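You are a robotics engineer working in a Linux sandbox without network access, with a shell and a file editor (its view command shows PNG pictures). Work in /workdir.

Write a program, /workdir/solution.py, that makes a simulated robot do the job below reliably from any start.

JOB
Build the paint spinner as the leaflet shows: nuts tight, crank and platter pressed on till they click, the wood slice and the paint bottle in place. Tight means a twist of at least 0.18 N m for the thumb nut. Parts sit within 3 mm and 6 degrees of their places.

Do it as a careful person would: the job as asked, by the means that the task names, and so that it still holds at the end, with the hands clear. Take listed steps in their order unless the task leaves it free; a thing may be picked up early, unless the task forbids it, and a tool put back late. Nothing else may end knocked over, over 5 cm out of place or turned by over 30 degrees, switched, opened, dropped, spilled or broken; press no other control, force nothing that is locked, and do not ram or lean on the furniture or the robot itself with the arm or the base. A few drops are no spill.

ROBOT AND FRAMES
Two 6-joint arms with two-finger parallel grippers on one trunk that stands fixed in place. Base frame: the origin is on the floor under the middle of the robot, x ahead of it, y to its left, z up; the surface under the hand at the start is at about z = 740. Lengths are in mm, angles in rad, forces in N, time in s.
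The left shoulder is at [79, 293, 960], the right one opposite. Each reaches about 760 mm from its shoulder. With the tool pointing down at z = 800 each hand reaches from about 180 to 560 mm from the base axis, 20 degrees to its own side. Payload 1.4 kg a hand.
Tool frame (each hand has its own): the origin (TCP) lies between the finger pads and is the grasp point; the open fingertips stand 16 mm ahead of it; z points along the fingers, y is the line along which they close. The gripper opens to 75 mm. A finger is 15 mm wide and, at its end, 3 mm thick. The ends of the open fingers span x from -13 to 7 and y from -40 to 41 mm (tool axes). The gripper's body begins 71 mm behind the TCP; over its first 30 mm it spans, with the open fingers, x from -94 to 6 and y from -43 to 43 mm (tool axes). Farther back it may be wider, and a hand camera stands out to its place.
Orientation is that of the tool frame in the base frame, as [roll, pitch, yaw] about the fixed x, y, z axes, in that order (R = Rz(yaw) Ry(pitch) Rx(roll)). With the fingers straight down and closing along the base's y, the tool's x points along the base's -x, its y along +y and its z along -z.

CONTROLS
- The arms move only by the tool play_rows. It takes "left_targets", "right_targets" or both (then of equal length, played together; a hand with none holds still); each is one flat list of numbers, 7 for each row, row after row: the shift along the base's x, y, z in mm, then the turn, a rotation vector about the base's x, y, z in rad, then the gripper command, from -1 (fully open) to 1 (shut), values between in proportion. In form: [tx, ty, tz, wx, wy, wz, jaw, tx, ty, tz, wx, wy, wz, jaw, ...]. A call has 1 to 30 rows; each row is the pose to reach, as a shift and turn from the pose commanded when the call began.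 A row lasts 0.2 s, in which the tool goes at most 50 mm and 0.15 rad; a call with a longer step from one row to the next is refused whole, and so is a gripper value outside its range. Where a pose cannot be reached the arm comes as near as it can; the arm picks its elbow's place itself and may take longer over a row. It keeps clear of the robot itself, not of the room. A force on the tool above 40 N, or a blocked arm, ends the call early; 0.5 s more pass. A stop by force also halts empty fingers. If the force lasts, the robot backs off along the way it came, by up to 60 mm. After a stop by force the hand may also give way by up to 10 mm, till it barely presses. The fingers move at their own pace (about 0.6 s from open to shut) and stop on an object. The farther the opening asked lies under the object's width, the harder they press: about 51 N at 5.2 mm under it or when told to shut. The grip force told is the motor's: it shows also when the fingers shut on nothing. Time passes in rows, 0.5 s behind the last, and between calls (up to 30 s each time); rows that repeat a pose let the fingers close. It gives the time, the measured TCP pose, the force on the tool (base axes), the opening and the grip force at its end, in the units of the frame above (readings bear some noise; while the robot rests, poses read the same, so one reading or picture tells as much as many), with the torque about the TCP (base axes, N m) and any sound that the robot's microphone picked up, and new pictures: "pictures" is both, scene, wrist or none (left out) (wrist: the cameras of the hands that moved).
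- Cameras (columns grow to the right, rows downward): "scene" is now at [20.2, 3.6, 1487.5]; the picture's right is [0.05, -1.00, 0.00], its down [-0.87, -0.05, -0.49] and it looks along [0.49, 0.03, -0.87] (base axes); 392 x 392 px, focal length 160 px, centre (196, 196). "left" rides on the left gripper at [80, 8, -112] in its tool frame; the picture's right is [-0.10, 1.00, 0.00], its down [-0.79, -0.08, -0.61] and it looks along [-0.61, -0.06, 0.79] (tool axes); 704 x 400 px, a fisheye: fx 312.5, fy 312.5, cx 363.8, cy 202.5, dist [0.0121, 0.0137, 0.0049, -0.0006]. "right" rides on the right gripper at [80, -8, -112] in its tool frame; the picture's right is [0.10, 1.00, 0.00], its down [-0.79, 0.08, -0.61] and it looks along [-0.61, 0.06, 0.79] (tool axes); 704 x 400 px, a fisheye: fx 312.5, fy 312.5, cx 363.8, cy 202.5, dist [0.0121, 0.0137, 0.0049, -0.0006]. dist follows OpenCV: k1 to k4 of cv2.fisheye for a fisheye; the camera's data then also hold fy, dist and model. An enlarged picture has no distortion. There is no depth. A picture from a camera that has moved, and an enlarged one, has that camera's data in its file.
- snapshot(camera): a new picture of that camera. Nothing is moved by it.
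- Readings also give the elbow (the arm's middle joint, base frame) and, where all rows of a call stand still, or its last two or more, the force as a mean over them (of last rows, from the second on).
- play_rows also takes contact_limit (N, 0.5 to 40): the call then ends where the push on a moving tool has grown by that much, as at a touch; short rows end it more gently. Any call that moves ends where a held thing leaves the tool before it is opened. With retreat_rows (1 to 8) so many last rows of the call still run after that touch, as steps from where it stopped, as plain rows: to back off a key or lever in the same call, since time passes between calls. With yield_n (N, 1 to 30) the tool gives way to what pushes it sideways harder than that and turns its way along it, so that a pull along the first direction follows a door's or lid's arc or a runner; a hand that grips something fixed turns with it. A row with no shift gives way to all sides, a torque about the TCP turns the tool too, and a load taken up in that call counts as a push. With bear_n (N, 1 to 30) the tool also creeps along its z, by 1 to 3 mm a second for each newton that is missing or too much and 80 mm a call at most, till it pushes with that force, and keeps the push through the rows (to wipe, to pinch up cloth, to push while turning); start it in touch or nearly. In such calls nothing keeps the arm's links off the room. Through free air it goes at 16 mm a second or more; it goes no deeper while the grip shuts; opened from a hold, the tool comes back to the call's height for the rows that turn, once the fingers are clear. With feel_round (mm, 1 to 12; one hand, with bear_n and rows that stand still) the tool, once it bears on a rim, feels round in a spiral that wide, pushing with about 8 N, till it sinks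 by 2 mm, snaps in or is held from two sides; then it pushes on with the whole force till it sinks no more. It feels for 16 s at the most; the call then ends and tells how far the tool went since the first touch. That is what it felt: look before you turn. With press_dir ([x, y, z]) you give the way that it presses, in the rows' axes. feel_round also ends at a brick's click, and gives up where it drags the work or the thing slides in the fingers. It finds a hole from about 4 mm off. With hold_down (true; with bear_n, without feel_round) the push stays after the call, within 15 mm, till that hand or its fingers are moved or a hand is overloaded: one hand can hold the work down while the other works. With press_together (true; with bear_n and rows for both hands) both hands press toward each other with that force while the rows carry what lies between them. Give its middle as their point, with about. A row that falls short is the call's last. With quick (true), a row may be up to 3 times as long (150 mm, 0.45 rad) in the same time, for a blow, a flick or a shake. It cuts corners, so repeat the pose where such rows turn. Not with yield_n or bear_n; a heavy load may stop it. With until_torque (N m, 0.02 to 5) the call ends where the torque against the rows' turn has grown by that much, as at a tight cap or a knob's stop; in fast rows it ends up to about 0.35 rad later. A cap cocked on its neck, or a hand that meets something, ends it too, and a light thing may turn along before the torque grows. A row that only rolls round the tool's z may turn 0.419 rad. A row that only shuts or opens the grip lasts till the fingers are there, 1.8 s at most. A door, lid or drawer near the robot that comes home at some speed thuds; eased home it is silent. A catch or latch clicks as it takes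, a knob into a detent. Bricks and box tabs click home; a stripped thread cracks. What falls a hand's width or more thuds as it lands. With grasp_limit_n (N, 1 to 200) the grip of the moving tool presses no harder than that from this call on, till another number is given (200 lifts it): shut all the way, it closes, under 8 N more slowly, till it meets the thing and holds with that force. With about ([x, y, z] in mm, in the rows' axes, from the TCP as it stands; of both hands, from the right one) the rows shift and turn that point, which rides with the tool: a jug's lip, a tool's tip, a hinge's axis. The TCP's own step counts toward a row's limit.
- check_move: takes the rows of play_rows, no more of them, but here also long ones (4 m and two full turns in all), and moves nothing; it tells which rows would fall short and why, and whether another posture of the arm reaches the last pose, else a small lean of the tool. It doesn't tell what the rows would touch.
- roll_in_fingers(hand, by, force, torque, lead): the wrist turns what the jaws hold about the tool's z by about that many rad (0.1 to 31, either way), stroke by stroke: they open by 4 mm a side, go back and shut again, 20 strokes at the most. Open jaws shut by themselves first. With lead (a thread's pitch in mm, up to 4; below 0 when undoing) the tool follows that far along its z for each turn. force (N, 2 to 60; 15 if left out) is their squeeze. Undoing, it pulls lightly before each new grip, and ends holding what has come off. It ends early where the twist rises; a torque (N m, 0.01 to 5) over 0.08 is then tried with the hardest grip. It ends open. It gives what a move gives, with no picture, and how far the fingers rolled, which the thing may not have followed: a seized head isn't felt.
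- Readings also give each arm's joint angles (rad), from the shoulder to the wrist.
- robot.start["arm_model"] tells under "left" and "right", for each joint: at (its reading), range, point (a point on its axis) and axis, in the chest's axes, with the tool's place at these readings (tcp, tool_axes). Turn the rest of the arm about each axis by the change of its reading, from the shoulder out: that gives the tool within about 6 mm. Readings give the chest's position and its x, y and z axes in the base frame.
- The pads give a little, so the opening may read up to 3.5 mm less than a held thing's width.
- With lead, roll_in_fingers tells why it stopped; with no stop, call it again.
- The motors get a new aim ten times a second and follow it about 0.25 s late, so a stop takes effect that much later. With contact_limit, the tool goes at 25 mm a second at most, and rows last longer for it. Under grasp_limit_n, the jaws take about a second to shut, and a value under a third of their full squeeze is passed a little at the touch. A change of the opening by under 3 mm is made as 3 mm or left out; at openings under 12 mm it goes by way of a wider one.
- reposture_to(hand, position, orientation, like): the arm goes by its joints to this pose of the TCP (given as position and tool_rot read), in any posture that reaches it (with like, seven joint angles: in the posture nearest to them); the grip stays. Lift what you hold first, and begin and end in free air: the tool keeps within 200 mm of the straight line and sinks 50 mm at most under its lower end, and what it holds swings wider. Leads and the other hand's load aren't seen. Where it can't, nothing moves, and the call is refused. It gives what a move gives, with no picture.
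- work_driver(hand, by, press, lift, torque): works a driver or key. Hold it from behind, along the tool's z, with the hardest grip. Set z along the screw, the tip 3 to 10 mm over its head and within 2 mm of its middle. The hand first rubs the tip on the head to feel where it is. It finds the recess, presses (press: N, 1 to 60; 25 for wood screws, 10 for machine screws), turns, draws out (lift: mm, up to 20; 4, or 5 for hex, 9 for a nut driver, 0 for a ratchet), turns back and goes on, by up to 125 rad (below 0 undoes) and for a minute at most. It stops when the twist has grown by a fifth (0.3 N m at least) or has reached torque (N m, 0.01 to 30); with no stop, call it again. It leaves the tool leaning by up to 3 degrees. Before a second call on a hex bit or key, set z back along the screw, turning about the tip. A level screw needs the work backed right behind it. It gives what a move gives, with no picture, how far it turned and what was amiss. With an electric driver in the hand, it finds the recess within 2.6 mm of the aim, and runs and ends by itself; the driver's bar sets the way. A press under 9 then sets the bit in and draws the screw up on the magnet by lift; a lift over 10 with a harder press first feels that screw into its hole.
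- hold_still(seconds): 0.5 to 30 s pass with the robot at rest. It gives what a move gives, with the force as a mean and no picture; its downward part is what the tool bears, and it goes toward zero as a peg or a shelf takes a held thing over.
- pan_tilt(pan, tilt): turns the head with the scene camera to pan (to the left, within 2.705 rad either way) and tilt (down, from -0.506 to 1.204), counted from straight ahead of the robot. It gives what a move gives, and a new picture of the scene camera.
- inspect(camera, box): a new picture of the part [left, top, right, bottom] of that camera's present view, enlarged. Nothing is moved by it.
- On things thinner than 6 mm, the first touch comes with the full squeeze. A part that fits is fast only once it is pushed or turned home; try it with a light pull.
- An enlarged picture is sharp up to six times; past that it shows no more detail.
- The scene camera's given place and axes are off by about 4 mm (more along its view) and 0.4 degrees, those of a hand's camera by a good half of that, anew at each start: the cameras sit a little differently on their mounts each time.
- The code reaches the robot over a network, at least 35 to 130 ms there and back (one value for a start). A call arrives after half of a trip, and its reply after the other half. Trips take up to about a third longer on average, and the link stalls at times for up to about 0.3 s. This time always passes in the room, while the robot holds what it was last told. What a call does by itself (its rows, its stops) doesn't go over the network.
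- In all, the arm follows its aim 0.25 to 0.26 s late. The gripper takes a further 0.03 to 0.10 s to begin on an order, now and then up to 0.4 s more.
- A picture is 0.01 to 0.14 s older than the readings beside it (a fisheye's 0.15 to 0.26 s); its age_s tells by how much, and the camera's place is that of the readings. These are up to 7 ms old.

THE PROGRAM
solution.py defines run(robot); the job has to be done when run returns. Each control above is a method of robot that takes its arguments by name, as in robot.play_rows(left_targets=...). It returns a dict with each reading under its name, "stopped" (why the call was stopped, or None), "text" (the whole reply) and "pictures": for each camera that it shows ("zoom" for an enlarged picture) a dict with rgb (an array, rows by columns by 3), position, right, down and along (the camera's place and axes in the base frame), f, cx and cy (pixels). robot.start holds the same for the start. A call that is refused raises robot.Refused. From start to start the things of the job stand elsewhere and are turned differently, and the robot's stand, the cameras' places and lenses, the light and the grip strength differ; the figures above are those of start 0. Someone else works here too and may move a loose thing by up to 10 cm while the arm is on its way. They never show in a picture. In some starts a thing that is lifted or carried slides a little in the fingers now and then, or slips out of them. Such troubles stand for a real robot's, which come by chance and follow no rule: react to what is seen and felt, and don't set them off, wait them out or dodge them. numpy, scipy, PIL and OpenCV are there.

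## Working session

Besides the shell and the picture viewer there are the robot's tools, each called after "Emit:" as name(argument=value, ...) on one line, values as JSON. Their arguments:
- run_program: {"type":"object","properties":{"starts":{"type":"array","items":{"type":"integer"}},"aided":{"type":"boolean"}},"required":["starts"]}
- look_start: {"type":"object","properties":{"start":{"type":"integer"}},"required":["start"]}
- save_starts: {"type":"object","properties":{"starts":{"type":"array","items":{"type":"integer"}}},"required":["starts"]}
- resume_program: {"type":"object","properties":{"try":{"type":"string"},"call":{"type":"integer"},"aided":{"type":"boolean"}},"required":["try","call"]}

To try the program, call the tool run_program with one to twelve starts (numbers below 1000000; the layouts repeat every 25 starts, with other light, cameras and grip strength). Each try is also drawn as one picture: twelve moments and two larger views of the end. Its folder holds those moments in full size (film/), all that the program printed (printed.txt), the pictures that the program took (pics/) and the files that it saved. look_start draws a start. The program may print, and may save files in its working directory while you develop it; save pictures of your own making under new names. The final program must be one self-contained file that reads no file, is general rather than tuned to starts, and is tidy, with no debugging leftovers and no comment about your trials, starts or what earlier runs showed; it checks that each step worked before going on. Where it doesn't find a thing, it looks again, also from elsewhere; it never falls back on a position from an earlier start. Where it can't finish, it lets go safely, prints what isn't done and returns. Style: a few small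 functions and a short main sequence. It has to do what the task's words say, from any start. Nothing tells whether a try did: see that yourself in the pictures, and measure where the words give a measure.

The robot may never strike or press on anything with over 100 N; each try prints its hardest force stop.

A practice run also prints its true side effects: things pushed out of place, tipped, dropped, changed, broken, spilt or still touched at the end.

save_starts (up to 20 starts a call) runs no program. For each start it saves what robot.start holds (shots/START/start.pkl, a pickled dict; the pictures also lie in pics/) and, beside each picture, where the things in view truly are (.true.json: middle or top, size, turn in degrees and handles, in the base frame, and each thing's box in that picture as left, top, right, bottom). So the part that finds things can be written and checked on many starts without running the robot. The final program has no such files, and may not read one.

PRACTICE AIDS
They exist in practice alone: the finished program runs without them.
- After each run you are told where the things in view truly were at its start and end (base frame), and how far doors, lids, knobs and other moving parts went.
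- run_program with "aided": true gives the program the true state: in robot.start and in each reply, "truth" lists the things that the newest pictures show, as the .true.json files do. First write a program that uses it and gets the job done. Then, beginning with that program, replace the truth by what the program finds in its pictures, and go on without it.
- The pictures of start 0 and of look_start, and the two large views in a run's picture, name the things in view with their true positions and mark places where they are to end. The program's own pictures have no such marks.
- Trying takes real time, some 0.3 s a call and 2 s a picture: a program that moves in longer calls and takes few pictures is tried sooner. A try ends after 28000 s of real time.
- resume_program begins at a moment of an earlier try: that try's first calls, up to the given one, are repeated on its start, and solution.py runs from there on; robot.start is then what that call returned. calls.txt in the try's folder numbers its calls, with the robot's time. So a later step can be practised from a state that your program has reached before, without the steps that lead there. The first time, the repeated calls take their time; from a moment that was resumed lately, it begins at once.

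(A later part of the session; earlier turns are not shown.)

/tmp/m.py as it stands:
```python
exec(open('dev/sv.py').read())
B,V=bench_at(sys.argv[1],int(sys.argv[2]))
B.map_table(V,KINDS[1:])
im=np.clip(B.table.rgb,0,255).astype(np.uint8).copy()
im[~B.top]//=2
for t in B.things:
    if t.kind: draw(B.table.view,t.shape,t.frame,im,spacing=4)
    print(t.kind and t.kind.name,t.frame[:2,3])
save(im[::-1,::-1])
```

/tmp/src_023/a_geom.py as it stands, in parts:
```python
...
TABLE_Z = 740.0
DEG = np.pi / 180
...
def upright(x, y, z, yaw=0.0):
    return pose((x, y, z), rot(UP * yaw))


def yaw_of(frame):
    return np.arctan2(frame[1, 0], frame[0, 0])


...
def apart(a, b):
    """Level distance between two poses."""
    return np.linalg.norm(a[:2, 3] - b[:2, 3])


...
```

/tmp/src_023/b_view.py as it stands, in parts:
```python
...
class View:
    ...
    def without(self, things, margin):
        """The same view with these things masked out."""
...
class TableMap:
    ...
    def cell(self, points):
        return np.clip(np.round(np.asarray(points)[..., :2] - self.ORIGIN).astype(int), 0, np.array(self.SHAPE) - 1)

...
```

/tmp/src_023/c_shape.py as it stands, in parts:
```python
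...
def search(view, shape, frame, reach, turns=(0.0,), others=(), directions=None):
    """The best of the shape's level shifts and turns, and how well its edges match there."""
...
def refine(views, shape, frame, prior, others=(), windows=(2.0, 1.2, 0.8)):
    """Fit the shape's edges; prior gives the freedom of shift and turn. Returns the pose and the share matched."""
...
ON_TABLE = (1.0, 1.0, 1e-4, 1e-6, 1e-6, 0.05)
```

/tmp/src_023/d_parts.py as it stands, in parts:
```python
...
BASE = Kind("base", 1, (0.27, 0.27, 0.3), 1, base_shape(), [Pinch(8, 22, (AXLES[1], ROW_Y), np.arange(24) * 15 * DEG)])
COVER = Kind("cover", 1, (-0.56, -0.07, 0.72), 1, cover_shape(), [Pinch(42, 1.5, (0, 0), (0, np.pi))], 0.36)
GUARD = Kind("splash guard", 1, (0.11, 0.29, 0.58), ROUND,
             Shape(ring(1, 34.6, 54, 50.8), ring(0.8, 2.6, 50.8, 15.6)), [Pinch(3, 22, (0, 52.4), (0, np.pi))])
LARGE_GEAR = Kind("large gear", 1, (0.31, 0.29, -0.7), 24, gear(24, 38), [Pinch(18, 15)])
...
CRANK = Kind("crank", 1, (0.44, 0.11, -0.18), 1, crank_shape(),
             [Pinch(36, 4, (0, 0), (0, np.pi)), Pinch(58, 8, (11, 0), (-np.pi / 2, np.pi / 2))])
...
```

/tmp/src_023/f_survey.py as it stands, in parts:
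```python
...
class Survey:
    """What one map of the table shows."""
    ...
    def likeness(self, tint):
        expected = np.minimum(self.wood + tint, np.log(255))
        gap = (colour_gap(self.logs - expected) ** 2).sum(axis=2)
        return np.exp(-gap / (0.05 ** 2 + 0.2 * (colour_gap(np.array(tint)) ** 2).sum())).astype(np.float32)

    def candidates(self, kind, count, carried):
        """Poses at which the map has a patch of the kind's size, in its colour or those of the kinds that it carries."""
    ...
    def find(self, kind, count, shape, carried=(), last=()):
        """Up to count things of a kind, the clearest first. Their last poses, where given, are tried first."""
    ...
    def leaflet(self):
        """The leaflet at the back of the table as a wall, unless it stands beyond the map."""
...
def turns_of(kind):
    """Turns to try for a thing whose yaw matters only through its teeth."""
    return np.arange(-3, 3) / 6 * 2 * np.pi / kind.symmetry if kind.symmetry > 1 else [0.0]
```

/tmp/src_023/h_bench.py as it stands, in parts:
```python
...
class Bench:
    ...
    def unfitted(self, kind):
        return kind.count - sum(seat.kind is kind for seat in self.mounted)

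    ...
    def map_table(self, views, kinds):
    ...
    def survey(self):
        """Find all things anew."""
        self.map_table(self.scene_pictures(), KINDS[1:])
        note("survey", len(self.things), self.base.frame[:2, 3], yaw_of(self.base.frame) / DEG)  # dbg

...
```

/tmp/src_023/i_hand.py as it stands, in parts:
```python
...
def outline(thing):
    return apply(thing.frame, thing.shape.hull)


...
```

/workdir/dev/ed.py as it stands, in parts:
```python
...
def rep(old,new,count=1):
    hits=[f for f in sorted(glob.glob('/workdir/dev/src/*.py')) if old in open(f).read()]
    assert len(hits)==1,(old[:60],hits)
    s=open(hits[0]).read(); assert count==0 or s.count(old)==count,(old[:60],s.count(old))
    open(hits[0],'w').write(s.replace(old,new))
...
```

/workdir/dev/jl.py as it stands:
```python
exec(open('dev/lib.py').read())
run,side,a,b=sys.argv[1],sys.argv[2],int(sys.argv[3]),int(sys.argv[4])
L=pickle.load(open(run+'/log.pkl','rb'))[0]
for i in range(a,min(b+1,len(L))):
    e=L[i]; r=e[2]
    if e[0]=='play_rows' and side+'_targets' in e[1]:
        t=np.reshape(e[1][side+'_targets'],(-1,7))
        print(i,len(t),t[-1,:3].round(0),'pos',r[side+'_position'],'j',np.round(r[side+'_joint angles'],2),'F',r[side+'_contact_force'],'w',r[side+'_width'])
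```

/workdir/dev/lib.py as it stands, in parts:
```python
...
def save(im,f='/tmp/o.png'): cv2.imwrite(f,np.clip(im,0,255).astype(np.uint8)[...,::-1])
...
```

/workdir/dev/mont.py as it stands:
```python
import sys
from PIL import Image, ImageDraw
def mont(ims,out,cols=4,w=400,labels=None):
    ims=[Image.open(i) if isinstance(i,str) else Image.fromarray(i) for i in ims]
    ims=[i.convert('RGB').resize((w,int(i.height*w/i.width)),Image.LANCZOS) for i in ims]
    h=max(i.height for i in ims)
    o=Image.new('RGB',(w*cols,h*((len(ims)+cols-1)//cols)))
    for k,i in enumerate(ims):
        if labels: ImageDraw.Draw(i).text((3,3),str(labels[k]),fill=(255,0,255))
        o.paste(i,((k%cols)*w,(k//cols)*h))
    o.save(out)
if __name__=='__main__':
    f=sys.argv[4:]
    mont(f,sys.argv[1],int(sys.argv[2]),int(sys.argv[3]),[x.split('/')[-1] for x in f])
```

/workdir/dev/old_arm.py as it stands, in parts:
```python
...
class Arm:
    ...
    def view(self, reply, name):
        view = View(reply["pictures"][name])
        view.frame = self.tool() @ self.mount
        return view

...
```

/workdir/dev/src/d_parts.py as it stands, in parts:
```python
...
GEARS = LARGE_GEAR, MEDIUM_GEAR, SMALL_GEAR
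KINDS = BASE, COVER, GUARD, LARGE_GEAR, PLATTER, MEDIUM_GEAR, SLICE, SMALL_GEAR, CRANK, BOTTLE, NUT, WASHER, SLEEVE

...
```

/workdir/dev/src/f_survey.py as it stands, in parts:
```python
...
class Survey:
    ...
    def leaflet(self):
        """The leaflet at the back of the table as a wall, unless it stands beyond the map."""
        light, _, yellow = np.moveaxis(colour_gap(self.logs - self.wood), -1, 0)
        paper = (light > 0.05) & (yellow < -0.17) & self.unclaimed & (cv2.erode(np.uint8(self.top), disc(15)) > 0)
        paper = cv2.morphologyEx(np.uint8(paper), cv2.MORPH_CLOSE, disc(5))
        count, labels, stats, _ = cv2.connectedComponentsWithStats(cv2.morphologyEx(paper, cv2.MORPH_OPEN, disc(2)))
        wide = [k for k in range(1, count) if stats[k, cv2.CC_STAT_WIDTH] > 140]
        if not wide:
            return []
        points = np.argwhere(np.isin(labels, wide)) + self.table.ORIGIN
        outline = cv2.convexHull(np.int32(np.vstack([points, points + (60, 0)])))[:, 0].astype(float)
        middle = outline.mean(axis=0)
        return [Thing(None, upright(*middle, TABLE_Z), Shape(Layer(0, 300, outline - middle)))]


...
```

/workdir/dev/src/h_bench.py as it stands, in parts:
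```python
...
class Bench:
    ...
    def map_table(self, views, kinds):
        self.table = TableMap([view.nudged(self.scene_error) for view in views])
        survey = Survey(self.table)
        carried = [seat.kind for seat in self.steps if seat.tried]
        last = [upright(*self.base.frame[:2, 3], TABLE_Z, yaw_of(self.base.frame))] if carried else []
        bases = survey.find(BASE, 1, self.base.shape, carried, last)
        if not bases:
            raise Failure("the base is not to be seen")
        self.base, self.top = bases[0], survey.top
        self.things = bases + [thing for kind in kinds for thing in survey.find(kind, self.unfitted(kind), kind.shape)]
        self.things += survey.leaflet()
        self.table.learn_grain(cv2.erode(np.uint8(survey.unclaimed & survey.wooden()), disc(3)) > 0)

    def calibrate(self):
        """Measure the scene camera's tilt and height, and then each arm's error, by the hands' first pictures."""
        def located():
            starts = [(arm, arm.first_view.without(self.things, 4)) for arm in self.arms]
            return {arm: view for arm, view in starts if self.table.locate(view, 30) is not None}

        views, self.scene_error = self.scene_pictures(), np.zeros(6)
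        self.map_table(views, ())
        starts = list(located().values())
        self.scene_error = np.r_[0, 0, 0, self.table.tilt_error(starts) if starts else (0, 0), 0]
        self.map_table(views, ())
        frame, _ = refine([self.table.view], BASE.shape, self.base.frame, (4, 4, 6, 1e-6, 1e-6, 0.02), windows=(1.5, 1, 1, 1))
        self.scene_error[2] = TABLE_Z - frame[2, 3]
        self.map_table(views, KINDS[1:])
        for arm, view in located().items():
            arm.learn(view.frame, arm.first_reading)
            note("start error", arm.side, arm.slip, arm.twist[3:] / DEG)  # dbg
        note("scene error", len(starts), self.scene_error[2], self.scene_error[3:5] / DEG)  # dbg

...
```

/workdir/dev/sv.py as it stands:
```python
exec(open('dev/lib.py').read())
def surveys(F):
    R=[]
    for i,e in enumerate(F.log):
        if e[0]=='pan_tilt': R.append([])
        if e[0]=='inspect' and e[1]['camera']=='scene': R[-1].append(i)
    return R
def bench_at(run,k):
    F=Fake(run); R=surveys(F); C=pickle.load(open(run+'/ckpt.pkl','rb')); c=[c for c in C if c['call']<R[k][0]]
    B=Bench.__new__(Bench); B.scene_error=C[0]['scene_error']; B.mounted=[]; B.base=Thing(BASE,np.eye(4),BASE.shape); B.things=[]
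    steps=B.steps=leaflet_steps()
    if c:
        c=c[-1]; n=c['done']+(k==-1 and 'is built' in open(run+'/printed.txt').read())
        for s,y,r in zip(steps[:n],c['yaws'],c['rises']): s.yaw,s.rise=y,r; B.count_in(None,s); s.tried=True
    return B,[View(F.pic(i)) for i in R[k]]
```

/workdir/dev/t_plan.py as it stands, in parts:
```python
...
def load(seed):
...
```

```bash
cd /workdir; s=166; n=$(grep -n "CARRY wood" runs/023_start$s/notes.txt | head -1 | cut -d: -f1); sed -n "$((n-8)),$((n+75))p" runs/023_start$s/notes.txt | cut -c1-150 | grep -v settle;  grep -n "SEATED\|SETBACK\|CARRY\|survey\|TEXT\|WORK" runs/023_start$s/notes.txt | cut -c1-170 | tail -24
```

```text
1023   press [  1.1  -0.2 -37. ] [ 1.1  0.  -3.2] [-0.6 -0.6  0.2] [ 0.6  0.1 14.9] [-0.03, 0.1, -0.01]
1024   press [  1.6  -0.1 -46. ] [ 1.1  0.1 -3.8] [-0.8 -0.6  0.3] [-0.2 -0.4 18.5] [-0.07, 0.08, -0.02]
1025   TEXT heard: snap
1025   press [  1.4  -0.5 -55. ] [ 0.7  0.2 -5.3] [-1.1 -0.4  0.1] [-0.9 -2.1 20.3] [-0.07, 0.11, -0.04]
1028   fix 1028 ((289), 301) [ 4.2 -9.2 -0.7] [-0.1  0.8 -5.1]
1029   see base [-0.1  0.1 -0.1] -0.02 ev0.59 0.64
1029  SEATED platter [-0.5  0.   0.1] 0.59 1.00 0.71
1030 CHECKPOINT 14 resume call 1030
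1030 CARRY wood slice right 20.00 True [ 628.  -353.7] [ 413.3 -100.1] 5.81
1033   fix 1033 ((294), 310) [ 1.4 -9.9  0.5] [ 0.   1.1 -5.1]
1034   see wood slice [ 0.4 -0.1  0. ] 0.33 ev0.68 0.83
1038   fix 1038 ((317), 328) [  1.3 -10.2   0.4] [ 0.   1.2 -5.1]
1039   see wood slice [-0.1  0.  -0.1] -0.13 ev0.66 0.78
1041  width 46.10 58.90 [-2.3, 0.2, 1.2]
1043   fix 1043 ((334), 354) [  1.4 -10.2   0.4] [ 0.   1.2 -5.2]
1044   see wood slice [ 0.3 -1.2  0.2] 0.10 ev0.62 0.85
1044  picked [-1.6  0.2 -2.6] [ 0.1 -0.  -0. ]
1047   fix 1047 ((304), 319) [ 2.7 -9.  -0.5] [-0.   0.8 -4.9]
1048   grasp [-0.2  0.1 -0.1] [-0.2 -0.6  0.1] 0.80 46.10
1048   see base [0.3 0.  0. ] 0.04 ev0.54 0.62
1048  hover [ 2.8  0.3 22.5] [ 0.1 -0.6  0. ]
1051   fix 1051 ((283), 296) [ 3.2 -9.9 -0.4] [-0.   0.7 -5.1]
1052   grasp [ 0.3 -0.1 -0. ] [ 0.2  0.5 -0.1] 0.90 46.10
1052   see base [ 0.2 -0.1  0.1] -0.01 ev0.56 0.62
1052  hover [-0.3  0.1  6.1] [-0.   0.5  0. ]
1053   sink [0.7 0.9 2.7] [0.0, -0.5, 5.4]
1054   peck [ 1.   0.5 13.3] [0.1, -0.9, -1.9]
1055   sink [-0.   0.4  2.6] [-0.1, -0.3, 4.7]
1056   peck [ 1.4  0.7 12.6] [1.1, 0.0, -0.6]
1057   sink [0.4 0.  2.8] [0.7, -0.5, 6.0]
1058   sink [1.  0.3 2.5] [-1.4, -0.1, 7.5]
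1060   circled [1.8 1.2 3.3] [0.0, -0.3, 5.0]
1064   fix 1064 ((318), 329) [ 2.9 -9.5 -0.4] [-0.   0.7 -5. ]
1065   grasp [-0.2  0.2 -0. ] [-0.3 -0.6  0. ] 0.79 46.10
1065   see base [-0.1 -0.1  0.1] -0.06 ev0.54 0.61
1065  hover [-1.4  0.8 20.1] [ 0.3 -0.4  0.3]
1068   fix 1068 ((294), 311) [ 3.  -9.2 -0.1] [ 0.   0.8 -4.9]
1069   grasp [ 0.2 -0.1  0.2] [ 0.2  0.5 -0.1] 0.90 46.10
1069   see base [ 0.2  0.1 -0.1] 0.03 ev0.56 0.62
1069  hover [-0.7  1.   7.3] [0.1 0.5 0. ]
1070   sink [1.4 1.6 3. ] [-0.7, 0.0, 5.4]
1071   peck [ 0.6  0.6 11.9] [0.0, 0.1, -1.6]
1072   sink [ 0.2 -0.1  3.1] [-1.1, -0.4, 5.8]
1073   peck [-0.8 -0.8 13. ] [-0.6, -1.2, -2.0]
1074   sink [0.1 0.2 3. ] [0.2, -0.4, 4.6]
1075   sink [0.5 0.6 2.6] [-1.1, -0.6, 7.9]
1077   circled [1.9 1.5 3.5] [0.3, 0.3, 3.3]
1081   fix 1081 ((286), 302) [ 2.9 -9.4 -0.4] [-0.1  0.7 -4.9]
1082   grasp [-0.2  0.1 -0.1] [-0.2 -0.5  0. ] 0.79 46.10
1082   see base [-0.1 -0.   0. ] -0.01 ev0.54 0.62
1082  hover [-1.4 -0.5 21.2] [ 0.3 -0.6 -0.1]
1086   fix 1086 ((303), 314) [ 3.2 -9.6 -0.3] [ 0.   0.7 -5. ]
1087   grasp [ 0.2 -0.1  0.1] [ 0.1  0.5 -0.1] 0.90 46.10
1087   see base [ 0.2  0.1 -0.1] -0.02 ev0.56 0.62
1087  hover [-0.   0.   8.1] [0.1 0.7 0.1]
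1088   sink [1.2 1.3 2.8] [0.1, -0.2, 4.5]
1089   peck [ 0.3  0.2 12. ] [0.7, -0.5, -0.9]
1090   sink [0.6 0.7 3. ] [-0.7, -0.3, 2.6]
1091   peck [-0.3 -0.6 10.6] [-0.3, 0.1, -1.1]
1092   sink [-0.  -0.3  2.7] [-0.4, -0.2, 4.5]
1093   sink [ 0.6 -0.1  2.6] [-0.2, -0.4, 7.6]
1095   circled [1.9 1.4 3.3] [1.5, 0.5, 5.1]
1099   fix 1099 ((318), 328) [ 3.5 -9.4 -0.1] [ 0.   0.7 -5.1]
1100   grasp [-0.2  0.1 -0.1] [-0.2 -0.5  0.2] 0.80 46.10
1100   see base [-0.2 -0.   0.1] 0.04 ev0.54 0.63
1100  hover [-0.3  1.  21.5] [ 0.1 -0.5 -0.1]
1104   fix 1104 ((297), 312) [ 3.  -9.1 -0.2] [ 0.   0.8 -5. ]
1105   grasp [ 0.2 -0.1  0. ] [ 0.2  0.4 -0.1] 0.88 46.10
1105   see base [ 0.2 -0.  -0.1] 0.02 ev0.56 0.62
1105  hover [0.2 0.9 7.2] [-0.4  0.5  0.1]
1106   sink [0.9 0.4 3.1] [-1.0, 0.8, 5.1]
1107   peck [ 1.2  0.7 12. ] [-0.1, 0.2, -1.9]
1108   sink [ 0.4 -0.3  2.7] [-0.7, -0.4, 7.7]
1109   peck [ 0.6  0.5 11.3] [-0.2, 0.5, -1.4]
1110   sink [0.4 0.9 2.9] [0.5, -0.5, 6.3]
1111   sink [0.6 0.6 2.5] [-1.0, -0.7, 9.9]
705: 931  SEATED splash guard [ 0.4  0.6 -0.5] 0.09 -0.45 0.81
707: 932 CARRY platter right 20.00 True [ 609.6 -220.5] [412.9 -99.9] 4.01
782:1013  SEATED platter [-0.5 -0.4  1.5] 0.34 0.77 0.68
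784:1014 WORK point to push on right 0.00 2.43
787:1018  SEATED platter [-0.5  0.2  1.4] 0.65 1.12 0.71
794:1025   TEXT heard: snap
798:1029  SEATED platter [-0.5  0.   0.1] 0.59 1.00 0.71
800:1030 CARRY wood slice right 20.00 True [ 628.  -353.7] [ 413.3 -100.1] 5.81
910:1149 SETBACK the wood slice does not go onto its seat
917:1173 survey 4 [411.1 -51.1] -93.58
918:1173 CARRY wood slice right 22.00 True [ 625.  -357.1] [413.  -99.8] 6.04
1060:1320 SETBACK the wood slice does not go onto its seat
1068:1345 survey 4 [411.2 -51. ] -93.68
1069:1345 CARRY wood slice right 20.00 True [ 623.3 -356.6] [413.1 -99.7] 5.74
1196:1478 SETBACK the wood slice does not go onto its seat
1203:1502 survey 4 [411.2 -51. ] -93.58
1204:1502 CARRY wood slice right 30.00 True [ 622.8 -358.6] [413.2 -99.7] 6.57
1214:1515 SETBACK the fingers do not get round the wood slice
1216:1529 survey 4 [411.3 -51. ] -93.60
1217:1529 CARRY wood slice right 20.00 True [ 622.8 -358.6] [413.3 -99.7] 7.53
1241:1558  SEATED wood slice [0.  0.1 0.2] 0.56 -0.16 0.81
1243:1559 CARRY paint bottle right 30.00 True [ 309.2 -557.3] [ 362.2 -160. ] 6.87
1273:1594  SEATED paint bottle [-0.3 -0.3  1.8] 0.32 -0.09 0.39
1274:1606 survey 2 [411.9 -50.9] -93.60
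```

```bash
cd /workdir; s=174; grep -n "SETBACK\|CARRY\|survey\|TEXT\|WORK" runs/023_start$s/notes.txt | cut -c1-170 | sed -n '1,60p'; n=$(grep -n "get round" runs/023_start$s/notes.txt | head -1 | cut -d: -f1); sed -n "$((n-12)),$((n))p" runs/023_start$s/notes.txt | cut -c1-150; for s in 158 167; do n=$(grep -n "TEXT.*force" runs/023_start$s/notes.txt | head -1 | cut -d: -f1); sed -n "$((n-10)),$((n+3))p" runs/023_start$s/notes.txt | cut -c1-250; done
```

```text
4:  13 CARRY cover right 0.00 False [338.  -16.1] [ 420. -480.] 8.34
7:  18 SETBACK the cover is not where it was
9:  33 survey 18 [489.6 -12.6] -91.70
10:  33 CARRY cover right 10.00 False [338.   78.5] [300. 120.] 8.32
27:  60 CARRY base right 20.00 False [489.6 -12.6] [419.6 -12.6] 1.91
46: 102 survey 17 [411.5 -19.5] -92.11
48: 103 CARRY washer left 0.00 True [381.8 287.9] [418.7  40.5] 1.93
79: 138 CARRY washer right 0.00 True [256.4 -45.9] [416.3 -26.2] 1.89
109: 174 CARRY washer left 20.00 True [382.8 239.3] [414.6 -68.2] 4.00
141: 212 CARRY large gear left 0.00 True [490.9 207.5] [418.8  40.4] 1.71
174: 249 CARRY medium gear left 0.00 True [460.6 367.4] [416.2 -26.4] 2.82
208: 287 CARRY small gear left 37.00 True [627.7  65.3] [414.5 -68. ] 9.01
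237: 320 CARRY sleeve left 37.00 True [675.8 392.7] [421.1 102.2] 9.43
266: 354 CARRY sleeve left 37.00 True [679.5 223.7] [ 411.7 -142.2] 9.60
297: 390 CARRY cover right 10.00 True [299.  116.4] [416.7 -19.5] 2.11
330: 430 CARRY thumb nut right 20.00 True [ 529.4 -349.1] [420.7 102.4] 4.79
365: 470 WORK thumb nut left 0.00 0.86
441: 593   TEXT stopped in row 9 (left hand): the torque grew by the amount asked; the commanded pose is now the measured one
452: 605 CARRY thumb nut right 0.00 True [ 265.3 -376.2] [ 413.3 -139.7] 1.23
460: 617 SETBACK the fingers do not get round the thumb nut
462: 631 survey 7 [416.  -17.5] -93.86
463: 631 CARRY thumb nut right 10.00 True [ 265.4 -376.3] [ 412.8 -139.5] 1.87
498: 669 WORK thumb nut right 0.00 2.20
566: 773   TEXT stopped in row 19 (right hand): the torque grew by the amount asked; the commanded pose is now the measured one
579: 788 SETBACK no crank is to be seen
581: 803 survey 6 [413.3 -17.7] -95.58
582: 803 SETBACK no crank is to be seen
584: 814 survey 6 [413.2 -17.6] -95.54
585: 814 SETBACK no crank is to be seen
587: 825 survey 6 [413.2 -17.6] -95.53
588: 825 SETBACK no crank is to be seen
590: 836 survey 6 [413.2 -17.5] -95.53
591: 836 SETBACK no crank is to be seen
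593: 847 survey 7 [413.2 -17.5] -95.52
594: 847 CARRY crank right 20.00 False [ 604.6 -157.2] [300. 150.] 9.57
611: 874 CARRY crank left 0.00 True [298.6 148.6] [423.9  41.9] 2.45
649: 918 WORK point to push on left 10.00 2.87
660: 930   TEXT heard: snap
666: 935 CARRY splash guard right 10.00 True [ 321.7 -227.1] [413.8 -66.7] 2.42
711: 987 CARRY platter right 0.00 True [ 346.7 -346.2] [413.5 -66.4] 2.15
759:1038 WORK point to push on right 0.00 2.62
769:1049   TEXT heard: snap
775:1054 CARRY wood slice right 42.00 False [ 668.  -458.5] [ 480. -270.] 9.63
794:1082 CARRY wood slice right 0.00 True [ 482.9 -271.1] [414.3 -66.1] 1.72
821:1113 CARRY paint bottle right 20.00 True [ 428.9 -395.6] [ 360.  -124.8] 5.75
847:1155 survey 2 [413.4 -17.3] -95.49
 602   fix 602 ((327), 336) [-2.8  6.4  0.1] [-1.1 -1.9  0.1]
 603   see base [ 0.3  0.2 -0.1] -0.17 ev0.67 0.65
 603  SEATED thumb nut [-0.1 -0.  -0.1] 0.49 -7.45 0.63
 605 CHECKPOINT 10 resume call 605
 605 CARRY thumb nut right 0.00 True [ 265.3 -376.2] [ 413.3 -139.7] 1.23
 609   fix 609 ((290), 293) [ 8.  13.7  0. ] [ 0.6 -5.2  2.6]
 610   see thumb nut [ 0.  -0.1  0.1] 1.54 ev0.72 0.81
 611   settle [0.1 1.8 1.9] [0.1 0.5 0.4] [-0.5 -3.1 -0.9 -5.   0.8  0.2]
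 614   fix 614 ((316), 325) [ 7.5 13.5  0.2] [ 0.6 -5.1  2.6]
 615   see thumb nut [-0.2  0.1  0. ] -0.06 ev0.70 0.86
 616   settle [2.6 0.4 1.3] [0.1 0.1 0.4] [-0.5 -3.1 -0.9 -5.   0.8  0.2]
 617   settle [-0.4  1.2  1.3] [0.  0.1 0.1] [ 0.5 -2.5 -3.5 -2.5  1.1  0.4]
 617 SETBACK the fingers do not get round the thumb nut
 335   see base [-0.2 -0.2 -0.1] 0.03 ev0.58 0.74
 335  hover [-2.9 -2.1 15.8] [-0.5  0.3 12.2]
 336   settle [ 1.6 -0.1  2.4] [-0.  -0.2  0. ] [ 0.6  0.7 -5.9  2.4 -0.   1.8]
 337   settle [ 1.1 -0.1  0.3] [ 0.  -0.2  0.1] [ 0.9  0.6 -7.6  3.7  0.4  1.5]
 339   fix 339 ((314), 315) [10.3 -1.8 -4. ] [ 3.3  0.9 -1.2]
 340   grasp [-0.  -0.   0.1] [-0.   0.   0.1] 0.77 16.10
 340   see base [-0.1  0.1 -0.2] 0.02 ev0.64 0.74
 340  hover [ 0.9 -1.   6.1] [-0.2 -0.  -0.2]
 341   sink [0.3 0.3 9.4] [-0.3, -0.2, 0.6]
 342   sink [ 0.6  0.4 -1.2] [1.1, -0.6, 3.7]
 343   TEXT stopped in row 1 (left hand): the force on the tool passed its limit at 40 N (the readings are from after the stop); the commanded pose is now the measured one
 343 SETBACK stopped in row 1 (left hand): the force on the tool passed its limit at 40 N (the readings are from after the stop); the commanded pose is now the measured one
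 343 RETRY 2
 358 survey 13 [436.2  68.6] -105.89
 111   NO FIX 111
 112   see base [-0.   1.   0.1] -0.03 ev0.57 0.73
 112  picked [ 0.8  0.2 -0.8] [-0.   0.1 -0.2]
 113   settle [ 2.7  0.8 12.7] [ 0.3 -1.2  0.4] [ 0.6 -0.1 -4.3 -1.1 -0.3 -1.2]
 114   settle [ 9.8  3.6 11. ] [ 0.8 -2.  -0.1] [  0.2 -21.2  -0.1  -1.1   1.7   4.5]
 115   settle [6.8 2.7 6. ] [ 0.8 -1.8  0. ] [  0.3 -24.9 -17.9  -9.6   0.5   2.9]
 116   settle [3.1 2.  2.4] [ 0.5 -1.   0.1] [ -0.1 -28.7 -18.8 -32.2   2.6   2. ]
 119   NO FIX 119
 121   settle [5.1 3.  3.2] [ 1.  -1.1 -0.1] [ -0.1 -28.7 -18.8 -32.2   2.6   2. ]
 122   settle [1.6 2.4 1.4] [ 0.5 -0.6 -0.1] [ -1.7 -28.9 -20.6 -50.4   4.3   0.3]
 124   TEXT stopped in row 1 (right hand): the force on the tool passed its limit at 40 N (the readings are from after the stop); the commanded pose is now the measured one
 124 SETBACK stopped in row 1 (right hand): the force on the tool passed its limit at 40 N (the readings are from after the stop); the commanded pose is now the measured one
 124 RETRY 2
 139 survey 18 [449.2 -38.7] -90.22
```

```bash
cd /workdir; python3 dev/jl.py runs/023_start158 left 340 346; python3 dev/jl.py runs/023_start167 right 105 127; sed -n '/ CARRY base/,/NO FIX 111/p' runs/023_start167/notes.txt | cut -c1-150;  python3 dev/jl.py runs/023_start174 right 611 619; python3 /tmp/m.py runs/023_start174 4
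```

```text
341 7 [ -5.   5. -31.] pos [438.0, 53.5, 805.2] j [ 0.66  0.81  0.    1.4   0.88  1.55 -1.36] F [-0.3, -0.2, 0.6] w 16.1
342 6 [ -0.   0. -14.] pos [438.3, 53.5, 794.6] j [ 0.66  0.83  0.    1.4   0.85  1.55 -1.36] F [1.1, -0.6, 3.7] w 16.1
343 3 [0. 0. 0.] pos [439.9, 53.4, 795.4] j [ 0.66  0.82  0.    1.41  0.84  1.55 -1.36] F [-1.9, 1.5, 0.0] w 29.1
344 3 [0. 0. 0.] pos [439.4, 53.1, 795.5] j [ 0.66  0.82  0.    1.41  0.84  1.55 -1.36] F [-0.4, 0.1, -0.1] w 43.1
345 7 [ 2. -3. 49.] pos [438.0, 53.4, 834.8] j [ 0.67  0.77  0.    1.34  0.97  1.55 -1.36] F [-0.1, -0.5, -1.0] w 43.1
346 15 [-132.  270.   65.] pos [313.6, 320.3, 908.0] j [-0.01  0.06  0.    2.04  0.98  1.56 -0.44] F [2.1, -0.6, 0.1] w 43.1
108 3 [ -0.  -0. -11.] pos [593.6, -88.8, 782.9] j [ 0.36  0.95  0.    1.34  0.18  1.49 -0.12] F [-0.2, -0.1, 1.2] w 21.0
109 3 [0. 0. 0.] pos [594.9, -89.4, 783.2] j [ 0.36  0.95  0.    1.34  0.17  1.49 -0.12] F [0.4, -0.5, 1.6] w 7.3
113 4 [ 9.  4. 36.] pos [592.3, -90.2, 786.4] j [ 0.36  0.94  0.    1.33  0.21  1.49 -0.11] F [0.6, -0.2, -4.1] w 7.3
114 4 [-3. -2.  4.] pos [585.2, -93.0, 787.9] j [ 0.36  0.92  0.    1.35  0.22  1.49 -0.12] F [2.4, 0.5, -4.6] w 7.3
115 4 [14.  5. 17.] pos [588.2, -92.1, 793.0] j [ 0.36  0.92  0.    1.34  0.24  1.49 -0.12] F [-0.4, -0.1, -5.6] w 7.3
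116 3 [5. 2. 6.] pos [591.9, -91.4, 796.7] j [ 0.36  0.92  0.    1.33  0.24  1.49 -0.12] F [0.0, -0.2, -5.5] w 7.3
117 12 [-146.   62.  -11.] pos [450.0, -31.2, 794.6] j [ 0.62  0.61  0.    1.91 -0.03  1.64  0.08] F [2.3, 0.8, -6.0] w 7.3
121 2 [ -3.  -2. -14.] pos [449.9, -32.0, 793.6] j [ 0.62  0.61  0.    1.91 -0.03  1.64  0.08] F [-1.1, -0.4, -3.9] w 7.3
122 3 [8. 4. 7.] pos [453.4, -31.4, 795.5] j [ 0.62  0.61  0.    1.91 -0.04  1.64  0.08] F [-0.2, -0.7, -3.8] w 7.3
123 8 [-21. -14. -49.] pos [447.6, -34.1, 782.5] j [ 0.62  0.64  0.    1.92 -0.05  1.64  0.09] F [-4.7, -2.5, 9.4] w 7.3
124 3 [0. 0. 0.] pos [451.9, -32.2, 780.6] j [ 0.62  0.65  0.    1.92 -0.08  1.64  0.09] F [0.1, 0.8, 1.1] w 22.5
125 3 [0. 0. 0.] pos [451.4, -31.5, 780.8] j [ 0.62  0.65  0.    1.92 -0.08  1.64  0.09] F [0.8, -0.4, 0.8] w 36.3
126 7 [ 3.  5. 50.] pos [451.2, -29.6, 821.4] j [0.62 0.55 0.   1.88 0.06 1.64 0.09] F [0.0, -0.4, -1.7] w 36.3
127 12 [-138. -268.   84.] pos [317.2, -294.3, 912.9] j [ 0.04 -0.16  0.    2.23  0.75  1.66  0.26] F [-0.5, -0.7, -0.2] w 36.3
  95 CARRY base right 37.00 False [595.7 -97.2] [455.7 -37.2] 2.98
 100   fix 100 ((256), 261) [  9.2 -14.7  -0.1] [2.1 0.8 0.2]
 101   see base [-0.   0.6  0.6] -0.17 ev0.60 0.73
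 102   settle [3.3 3.3 4.6] [ 0.4 -0.8  0.1] [ 0.  -0.1 -1.8 -0.6 -0.5 -0.7]
 103   settle [-1.1  0.7  0.7] [-0.  -0.   0.2] [ 0.6 -0.1 -4.3 -1.1 -0.3 -1.2]
 106   fix 106 ((83), 90) [  8.2 -14.8  -1.3] [1.9 0.7 0.2]
 107   see base [-0.2 -0.2 -0.3] -0.02 ev0.52 0.73
 108   settle [ 0.4 -1.9 -0.7] [-0.3 -0.2  0.1] [ 0.6 -0.1 -4.3 -1.1 -0.3 -1.2]
 109  width 7.30 55.90 [0.4, -0.5, 1.6]
 111   NO FIX 111
611 5 [-5. -0. -9.] pos [272.7, -377.0, 781.6] j [-0.4   0.3   0.    2.36  0.46  1.48 -0.07] F [-0.7, -0.6, 0.0] w 39.5
612 3 [  3.   1. -12.] pos [276.0, -376.6, 770.7] j [-0.39  0.35  0.    2.35  0.42  1.48 -0.06] F [-0.8, 0.4, -0.4] w 39.5
616 4 [ -7.   3. -13.] pos [273.1, -375.4, 759.1] j [-0.39  0.39  0.    2.37  0.37  1.48 -0.06] F [-1.0, 0.6, 1.3] w 39.5
617 3 [ 6. -2.  4.] pos [276.0, -376.2, 759.2] j [-0.39  0.39  0.    2.36  0.38  1.48 -0.07] F [0.2, 0.7, 0.5] w 39.5
618 3 [0. 0. 0.] pos [275.8, -375.5, 759.6] j [-0.39  0.39  0.    2.36  0.38  1.48 -0.06] F [-0.8, -0.6, -0.3] w 53.5
619 7 [ 3. -1. 44.] pos [277.1, -376.3, 801.0] j [-0.39  0.25  0.    2.33  0.54  1.48 -0.06] F [-0.7, 0.3, -1.0] w 53.5
base [413.28 -17.59]
splash guard [ 321.69 -227.12]
platter [ 346.68 -346.14]
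wood slice [ 668.   -458.46]
paint bottle [ 428.86 -395.51]
None [779.38 -36.95]
```

View /tmp/o.png

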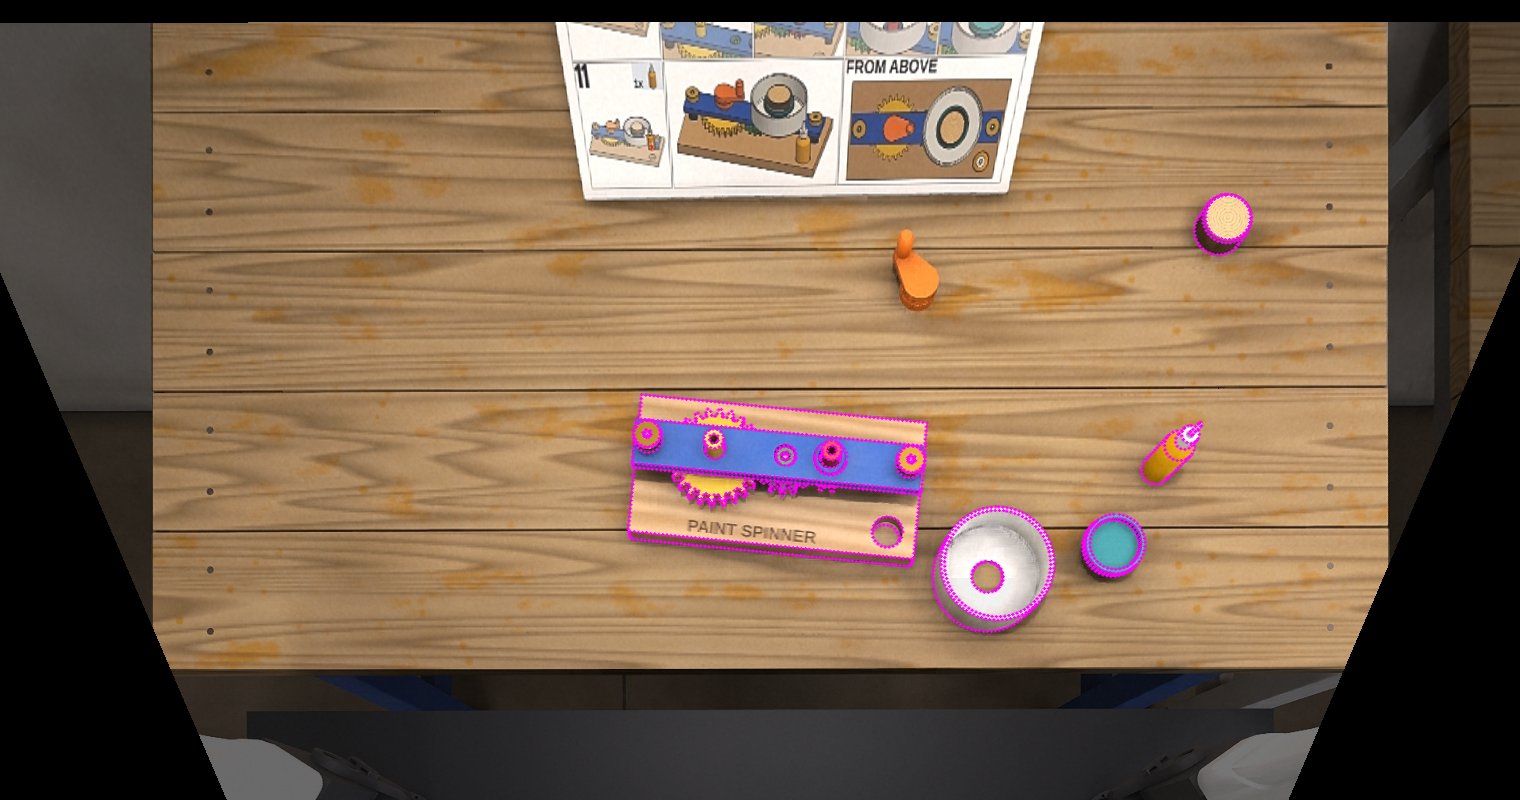

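```bash
cd /workdir; cat dev/ed.py; nproc; python3 - <<'E'
exec(open('dev/ed.py').read())
rep('''        self.things = bases + [thing for kind in kinds for thing in survey.find(kind, self.unfitted(kind), kind.shape)]
        self.things += survey.leaflet()
''','''        self.things = bases + survey.find(GUARD, self.unfitted(GUARD), GUARD.shape) + survey.leaflet()
        self.things += [thing for kind in kinds for thing in survey.find(kind, self.unfitted(kind), kind.shape)]
''')
rep('''        middle = outline.mean(axis=0)
''','''        self.unclaimed &= cv2.fillConvexPoly(np.ones_like(paper), np.int32(outline - self.table.ORIGIN)[:, ::-1], 0) > 0
        middle = outline.mean(axis=0)
''')
rep('KINDS = BASE, COVER, GUARD, LARGE_GEAR,','PARTS = COVER, LARGE_GEAR,')
rep('KINDS[1:]','PARTS',2)
E
grep -n KINDS dev/*.py dev/src/*.py | cut -c1-150
```

```text
import glob
def rep(old,new,count=1):
    hits=[f for f in sorted(glob.glob('/workdir/dev/src/*.py')) if old in open(f).read()]
    assert len(hits)==1,(old[:60],hits)
    s=open(hits[0]).read(); assert count==0 or s.count(old)==count,(old[:60],s.count(old))
    open(hits[0],'w').write(s.replace(old,new))
def redef(start,end,new):
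    hits=[f for f in sorted(glob.glob('/workdir/dev/src/*.py')) if start in open(f).read()]
    assert len(hits)==1,(start,hits)
    s=open(hits[0]).read(); a=s.index(start); b=s.index(end,a+1) if end else len(s)
    open(hits[0],'w').write(s[:a]+new+s[b:])
2
dev/samples.py:3:BY={k.name:k for k in KINDS}
dev/t_plan.py:13:        k=[k for k in KINDS if k.name==NAMES.get(t['name'],t['name'])][0]
dev/t_plan.py:27:        for k in KINDS[2:]:
dev/t_survey.py:6:    for k in KINDS: T+=S.find(k,k.count,k.shape)
```

```bash
cd /workdir; echo "KINDS=(BASE,COVER,GUARD,*PARTS[1:])" >> dev/lib.py; cat > dev/t_rank.py <<'E'
exec(open('dev/sv.py').read())
import os
of=Survey.find
def find(self,kind,count,shape,carried=(),last=()):
    if kind is not BASE and count:
        step, turns = 2.5 / shape.radius, turns_of(kind)
        if kind.symmetry == 1:
            span = 13 if kind is CRANK else 6
            turns = [flip + turn * step for flip in (0, np.pi) for turn in range(-span, span + 1)]
        L=[]
        for r,(frame,col) in enumerate(self.candidates(kind,14,carried)):
            score, frame = search(self.table.view, shape, frame, 9,turns, directions=self.directions)
            frame, share = refine([self.table.view], shape, frame, ON_TABLE)
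            L.append((score+share+.5*col,r,col,score,share,frame))
        L.sort(key=lambda e:-e[0]); K=[]
        for e in L:
            if all(apart(e[5],k[5])>shape.radius for k in K): K.append(e)
        R.append((run,kind.name,[e[:5] for e in K[:count]],[e[:5] for e in K[count:count+1]]))
    return of(self,kind,count,shape,carried,last)
Survey.find=find
R=[]
for run in sys.argv[2:]:
    B,V=bench_at(run,0); B.map_table(V,PARTS)
pickle.dump(R,open(sys.argv[1],'wb'))
E
(python3 dev/t_rank.py /tmp/r1.pkl runs/023_* & python3 dev/t_rank.py /tmp/r2.pkl runs/020_* runs/018_start10[367]; wait) 2>&1 | tail -5
python3 - <<'E'
import pickle,numpy as np
np.set_printoptions(precision=2,suppress=True,linewidth=170)
R=pickle.load(open('/tmp/r1.pkl','rb'))+pickle.load(open('/tmp/r2.pkl','rb'))
for k in dict.fromkeys(r[1] for r in R):
    T=np.array([e for r in R if r[1]==k for e in r[2]]); F=np.array([e for r in R if r[1]==k for e in r[3]])
    print(k.ljust(13),'true min',T.min(0)[[0,2,3,4]],'max rank',T[:,1].max(),'| false max',F.max(0)[[0,2,3,4]] if len(F) else '')
E
```

```text
  File "/workdir/dev/t_rank.py", line 23, in <module>
    B,V=bench_at(run,0); B.map_table(V,PARTS)
        ~~~~~~~~^^^^^^^
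  File "<string>", line 9, in bench_at
FileNotFoundError: [Errno 2] No such file or directory: 'runs/020_start126/ckpt.pkl'Traceback (most recent call last):
  File "<stdin>", line 3, in <module>
FileNotFoundError: [Errno 2] No such file or directory: '/tmp/r2.pkl'
```

```bash
cd /workdir; sed -i "s|C=pickle.load(open(run+'/ckpt.pkl','rb')); c=|C=F.notes; c=|" dev/sv.py; (python3 dev/t_rank.py /tmp/r2.pkl runs/020_start1[23]* & python3 dev/t_rank.py /tmp/r3.pkl runs/020_start14* runs/018_start10[367] runs/018_start11*; wait) 2>&1 | tail -5
cat > /tmp/rk.py <<'E'
import pickle,numpy as np,glob
np.set_printoptions(precision=2,suppress=True,linewidth=170)
R=sum((pickle.load(open(f,'rb')) for f in glob.glob('/tmp/r[123].pkl')),[])
for k in dict.fromkeys(r[1] for r in R):
    T=np.array([e for r in R if r[1]==k for e in r[2]]); F=np.array([e for r in R if r[1]==k for e in r[3]])
    print(k.ljust(13),len(T),'true min',T.min(0)[[0,2,3,4]],'max rank',T[:,1].max(),'| false max',F.max(0)[[0,2,3,4]] if len(F) else '')
E
python3 /tmp/rk.py
```

```text
  File "/workdir/dev/t_rank.py", line 23, in <module>
    B,V=bench_at(run,0); B.map_table(V,PARTS)
        ~~~~~~~~^^^^^^^
  File "<string>", line 10, in bench_at
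IndexError: list index out of range
splash guard  12 true min [1.16 0.43 0.46 0.48] max rank 0.0 | false max [0.85 0.3  0.29 0.49]
cover         12 true min [2.   0.69 0.87 0.78] max rank 0.0 | false max [1.15 0.37 0.38 0.59]
large gear    12 true min [1.59 0.64 0.49 0.77] max rank 0.0 | false max [0.6  0.14 0.09 0.46]
platter       12 true min [1.92 0.67 0.78 0.74] max rank 0.0 | false max [0.94 0.12 0.24 0.65]
medium gear   12 true min [1.57 0.62 0.47 0.77] max rank 0.0 | false max [0.65 0.1  0.09 0.51]
wood slice    12 true min [1.79 0.47 0.78 0.71] max rank 0.0 | false max [0.67 0.09 0.18 0.45]
small gear    12 true min [1.59 0.55 0.53 0.75] max rank 0.0 | false max [0.74 0.24 0.17 0.54]
crank         12 true min [0.97 0.22 0.29 0.57] max rank 12.0 | false max [0.93 0.45 0.3  0.57]
paint bottle  12 true min [1.59 0.27 0.66 0.7 ] max rank 1.0 | false max [1.02 0.49 0.3  0.56]
thumb nut     24 true min [1.67 0.2  0.64 0.71] max rank 1.0 | false max [0.87 0.21 0.25 0.64]
washer        36 true min [1.81 0.48 0.81 0.67] max rank 2.0 | false max [0.69 0.11 0.22 0.48]
sleeve        24 true min [1.76 0.46 0.74 0.7 ] max rank 1.0 | false max [0.95 0.12 0.37 0.62]
```

```bash
cd /workdir; python3 - <<'E'
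import pickle,numpy as np
for r in pickle.load(open('/tmp/r1.pkl','rb')):
    if r[1] in('crank','splash guard'): print(r[0],r[1],np.round(r[2][0],2),np.round(r[3],2))
E
cat > /tmp/m2.py <<'E'
exec(open('dev/sv.py').read())
B,V=bench_at(sys.argv[1],int(sys.argv[2]))
B.map_table(V,PARTS)
S=Survey(B.table); k=CRANK
S.unclaimed&=B.table.view.without([t for t in B.things if t.kind is not k],2).free>0
S.leaflet()
like=S.likeness(k.tint)
c=B.table.cell([620,-158]); print((S.logs-S.wood)[c[0],c[1]], B.table.rgb[c[0],c[1]], np.exp(S.wood[c[0],c[1]])-10)
step=2.5/k.shape.radius
for f,col in S.candidates(k,4,()):
    sc,fr=search(B.table.view,k.shape,f,9,[fl+t*step for fl in(0,np.pi) for t in range(-13,14)],directions=S.directions); fr,sh=refine([B.table.view],k.shape,fr,ON_TABLE)
    print(f[:2,3],yaw_of(f)/DEG,'%.2f %.2f %.2f'%(col,sc,sh),fr[:2,3],yaw_of(fr)/DEG)
sc,fr=search(B.table.view,k.shape,upright(605,-157,TABLE_Z),9,np.arange(72)*5*DEG,directions=S.directions); fr,sh=refine([B.table.view],k.shape,fr,ON_TABLE); print(fr[:2,3],yaw_of(fr)/DEG,sc,sh)
save(np.hstack([like[::-1,::-1,None].repeat(3,2)[150:450,750:1100]*255,B.table.rgb[::-1,::-1][150:450,750:1100]]))
E
python3 /tmp/m2.py runs/023_start174 4
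```

```text
runs/023_start155 splash guard [1.78 0.   0.43 0.8  0.76] [[0.81 6.   0.21 0.22 0.48]]
runs/023_start155 crank [1.75 0.   0.52 0.72 0.77] [[0.79 1.   0.13 0.22 0.51]]
runs/023_start157 splash guard [1.69 0.   0.46 0.72 0.73] [[0.82 1.   0.28 0.21 0.47]]
runs/023_start157 crank [1.76 0.   0.65 0.65 0.78] [[0.89 4.   0.11 0.28 0.55]]
runs/023_start158 splash guard [1.67 0.   0.49 0.72 0.71] [[0.67 1.   0.28 0.17 0.37]]
runs/023_start158 crank [1.77 0.   0.71 0.68 0.73] [[0.87 1.   0.11 0.28 0.54]]
runs/023_start163 splash guard [1.89 0.   0.48 0.87 0.79] [[0.8  5.   0.24 0.22 0.46]]
runs/023_start163 crank [1.8  0.   0.66 0.69 0.78] [[0.82 5.   0.11 0.23 0.54]]
runs/023_start166 splash guard [1.88 0.   0.53 0.83 0.78] [[0.74 3.   0.27 0.16 0.44]]
runs/023_start166 crank [1.77 0.   0.55 0.74 0.76] [[ 0.86 10.    0.09  0.28  0.54]]
runs/023_start167 splash guard [1.86 0.   0.5  0.83 0.78] [[0.82 6.   0.13 0.29 0.46]]
runs/023_start167 crank [1.8  0.   0.62 0.7  0.79] [[0.9  9.   0.1  0.29 0.57]]
runs/023_start168 splash guard [1.62 0.   0.47 0.71 0.67] [[0.73 1.   0.29 0.16 0.43]]
runs/023_start168 crank [1.74 0.   0.67 0.65 0.75] [[0.88 7.   0.09 0.28 0.56]]
runs/023_start169 splash guard [1.74 0.   0.5  0.75 0.74] [[0.85 1.   0.3  0.22 0.48]]
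runs/023_start169 crank [1.37 0.   0.27 0.53 0.7 ] [[0.93 8.   0.18 0.29 0.55]]
runs/023_start170 splash guard [1.81 0.   0.45 0.82 0.76] [[0.8  5.   0.2  0.23 0.47]]
runs/023_start170 crank [1.71 0.   0.65 0.64 0.75] [[0.8  1.   0.14 0.17 0.55]]
runs/023_start171 splash guard [1.77 0.   0.49 0.77 0.76] [[0.76 2.   0.23 0.16 0.49]]
runs/023_start171 crank [1.62 0.   0.5  0.64 0.73] [[0.91 1.   0.11 0.3  0.55]]
runs/023_start173 splash guard [1.16 0.   0.43 0.46 0.48] [[0.72 3.   0.2  0.19 0.43]]
runs/023_start173 crank [1.73 0.   0.42 0.75 0.76] [[0.91 3.   0.26 0.29 0.5 ]]
runs/023_start174 splash guard [1.82 0.   0.5  0.8  0.77] [[0.79 4.   0.25 0.19 0.48]]
runs/023_start174 crank [ 0.97 12.    0.22  0.29  0.57] [[0.93 1.   0.45 0.2  0.51]]
[ 0.32  0.1  -0.42] [255. 159.  62.] [181.36 142.02  97.09]
[ 597.02 -281.1 ] -85.00000000000001 0.44 0.18 0.50 [ 601.1  -290.21] 109.41999494585194
[658.94 -57.01] -65.00000000000004 0.32 0.19 0.54 [664.56 -62.75] 107.48720092368818
[482.02 137.6 ] 135.0 0.29 0.19 0.49 [479.78 135.54] 102.47258434063127
[ 591.12 -204.44] 115.0 0.28 0.17 0.48 [ 599.97 -211.28] 96.70118091484522
[ 604.97 -157.53] 34.58526470614283 0.6019335344870602 0.7311955623831868
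```

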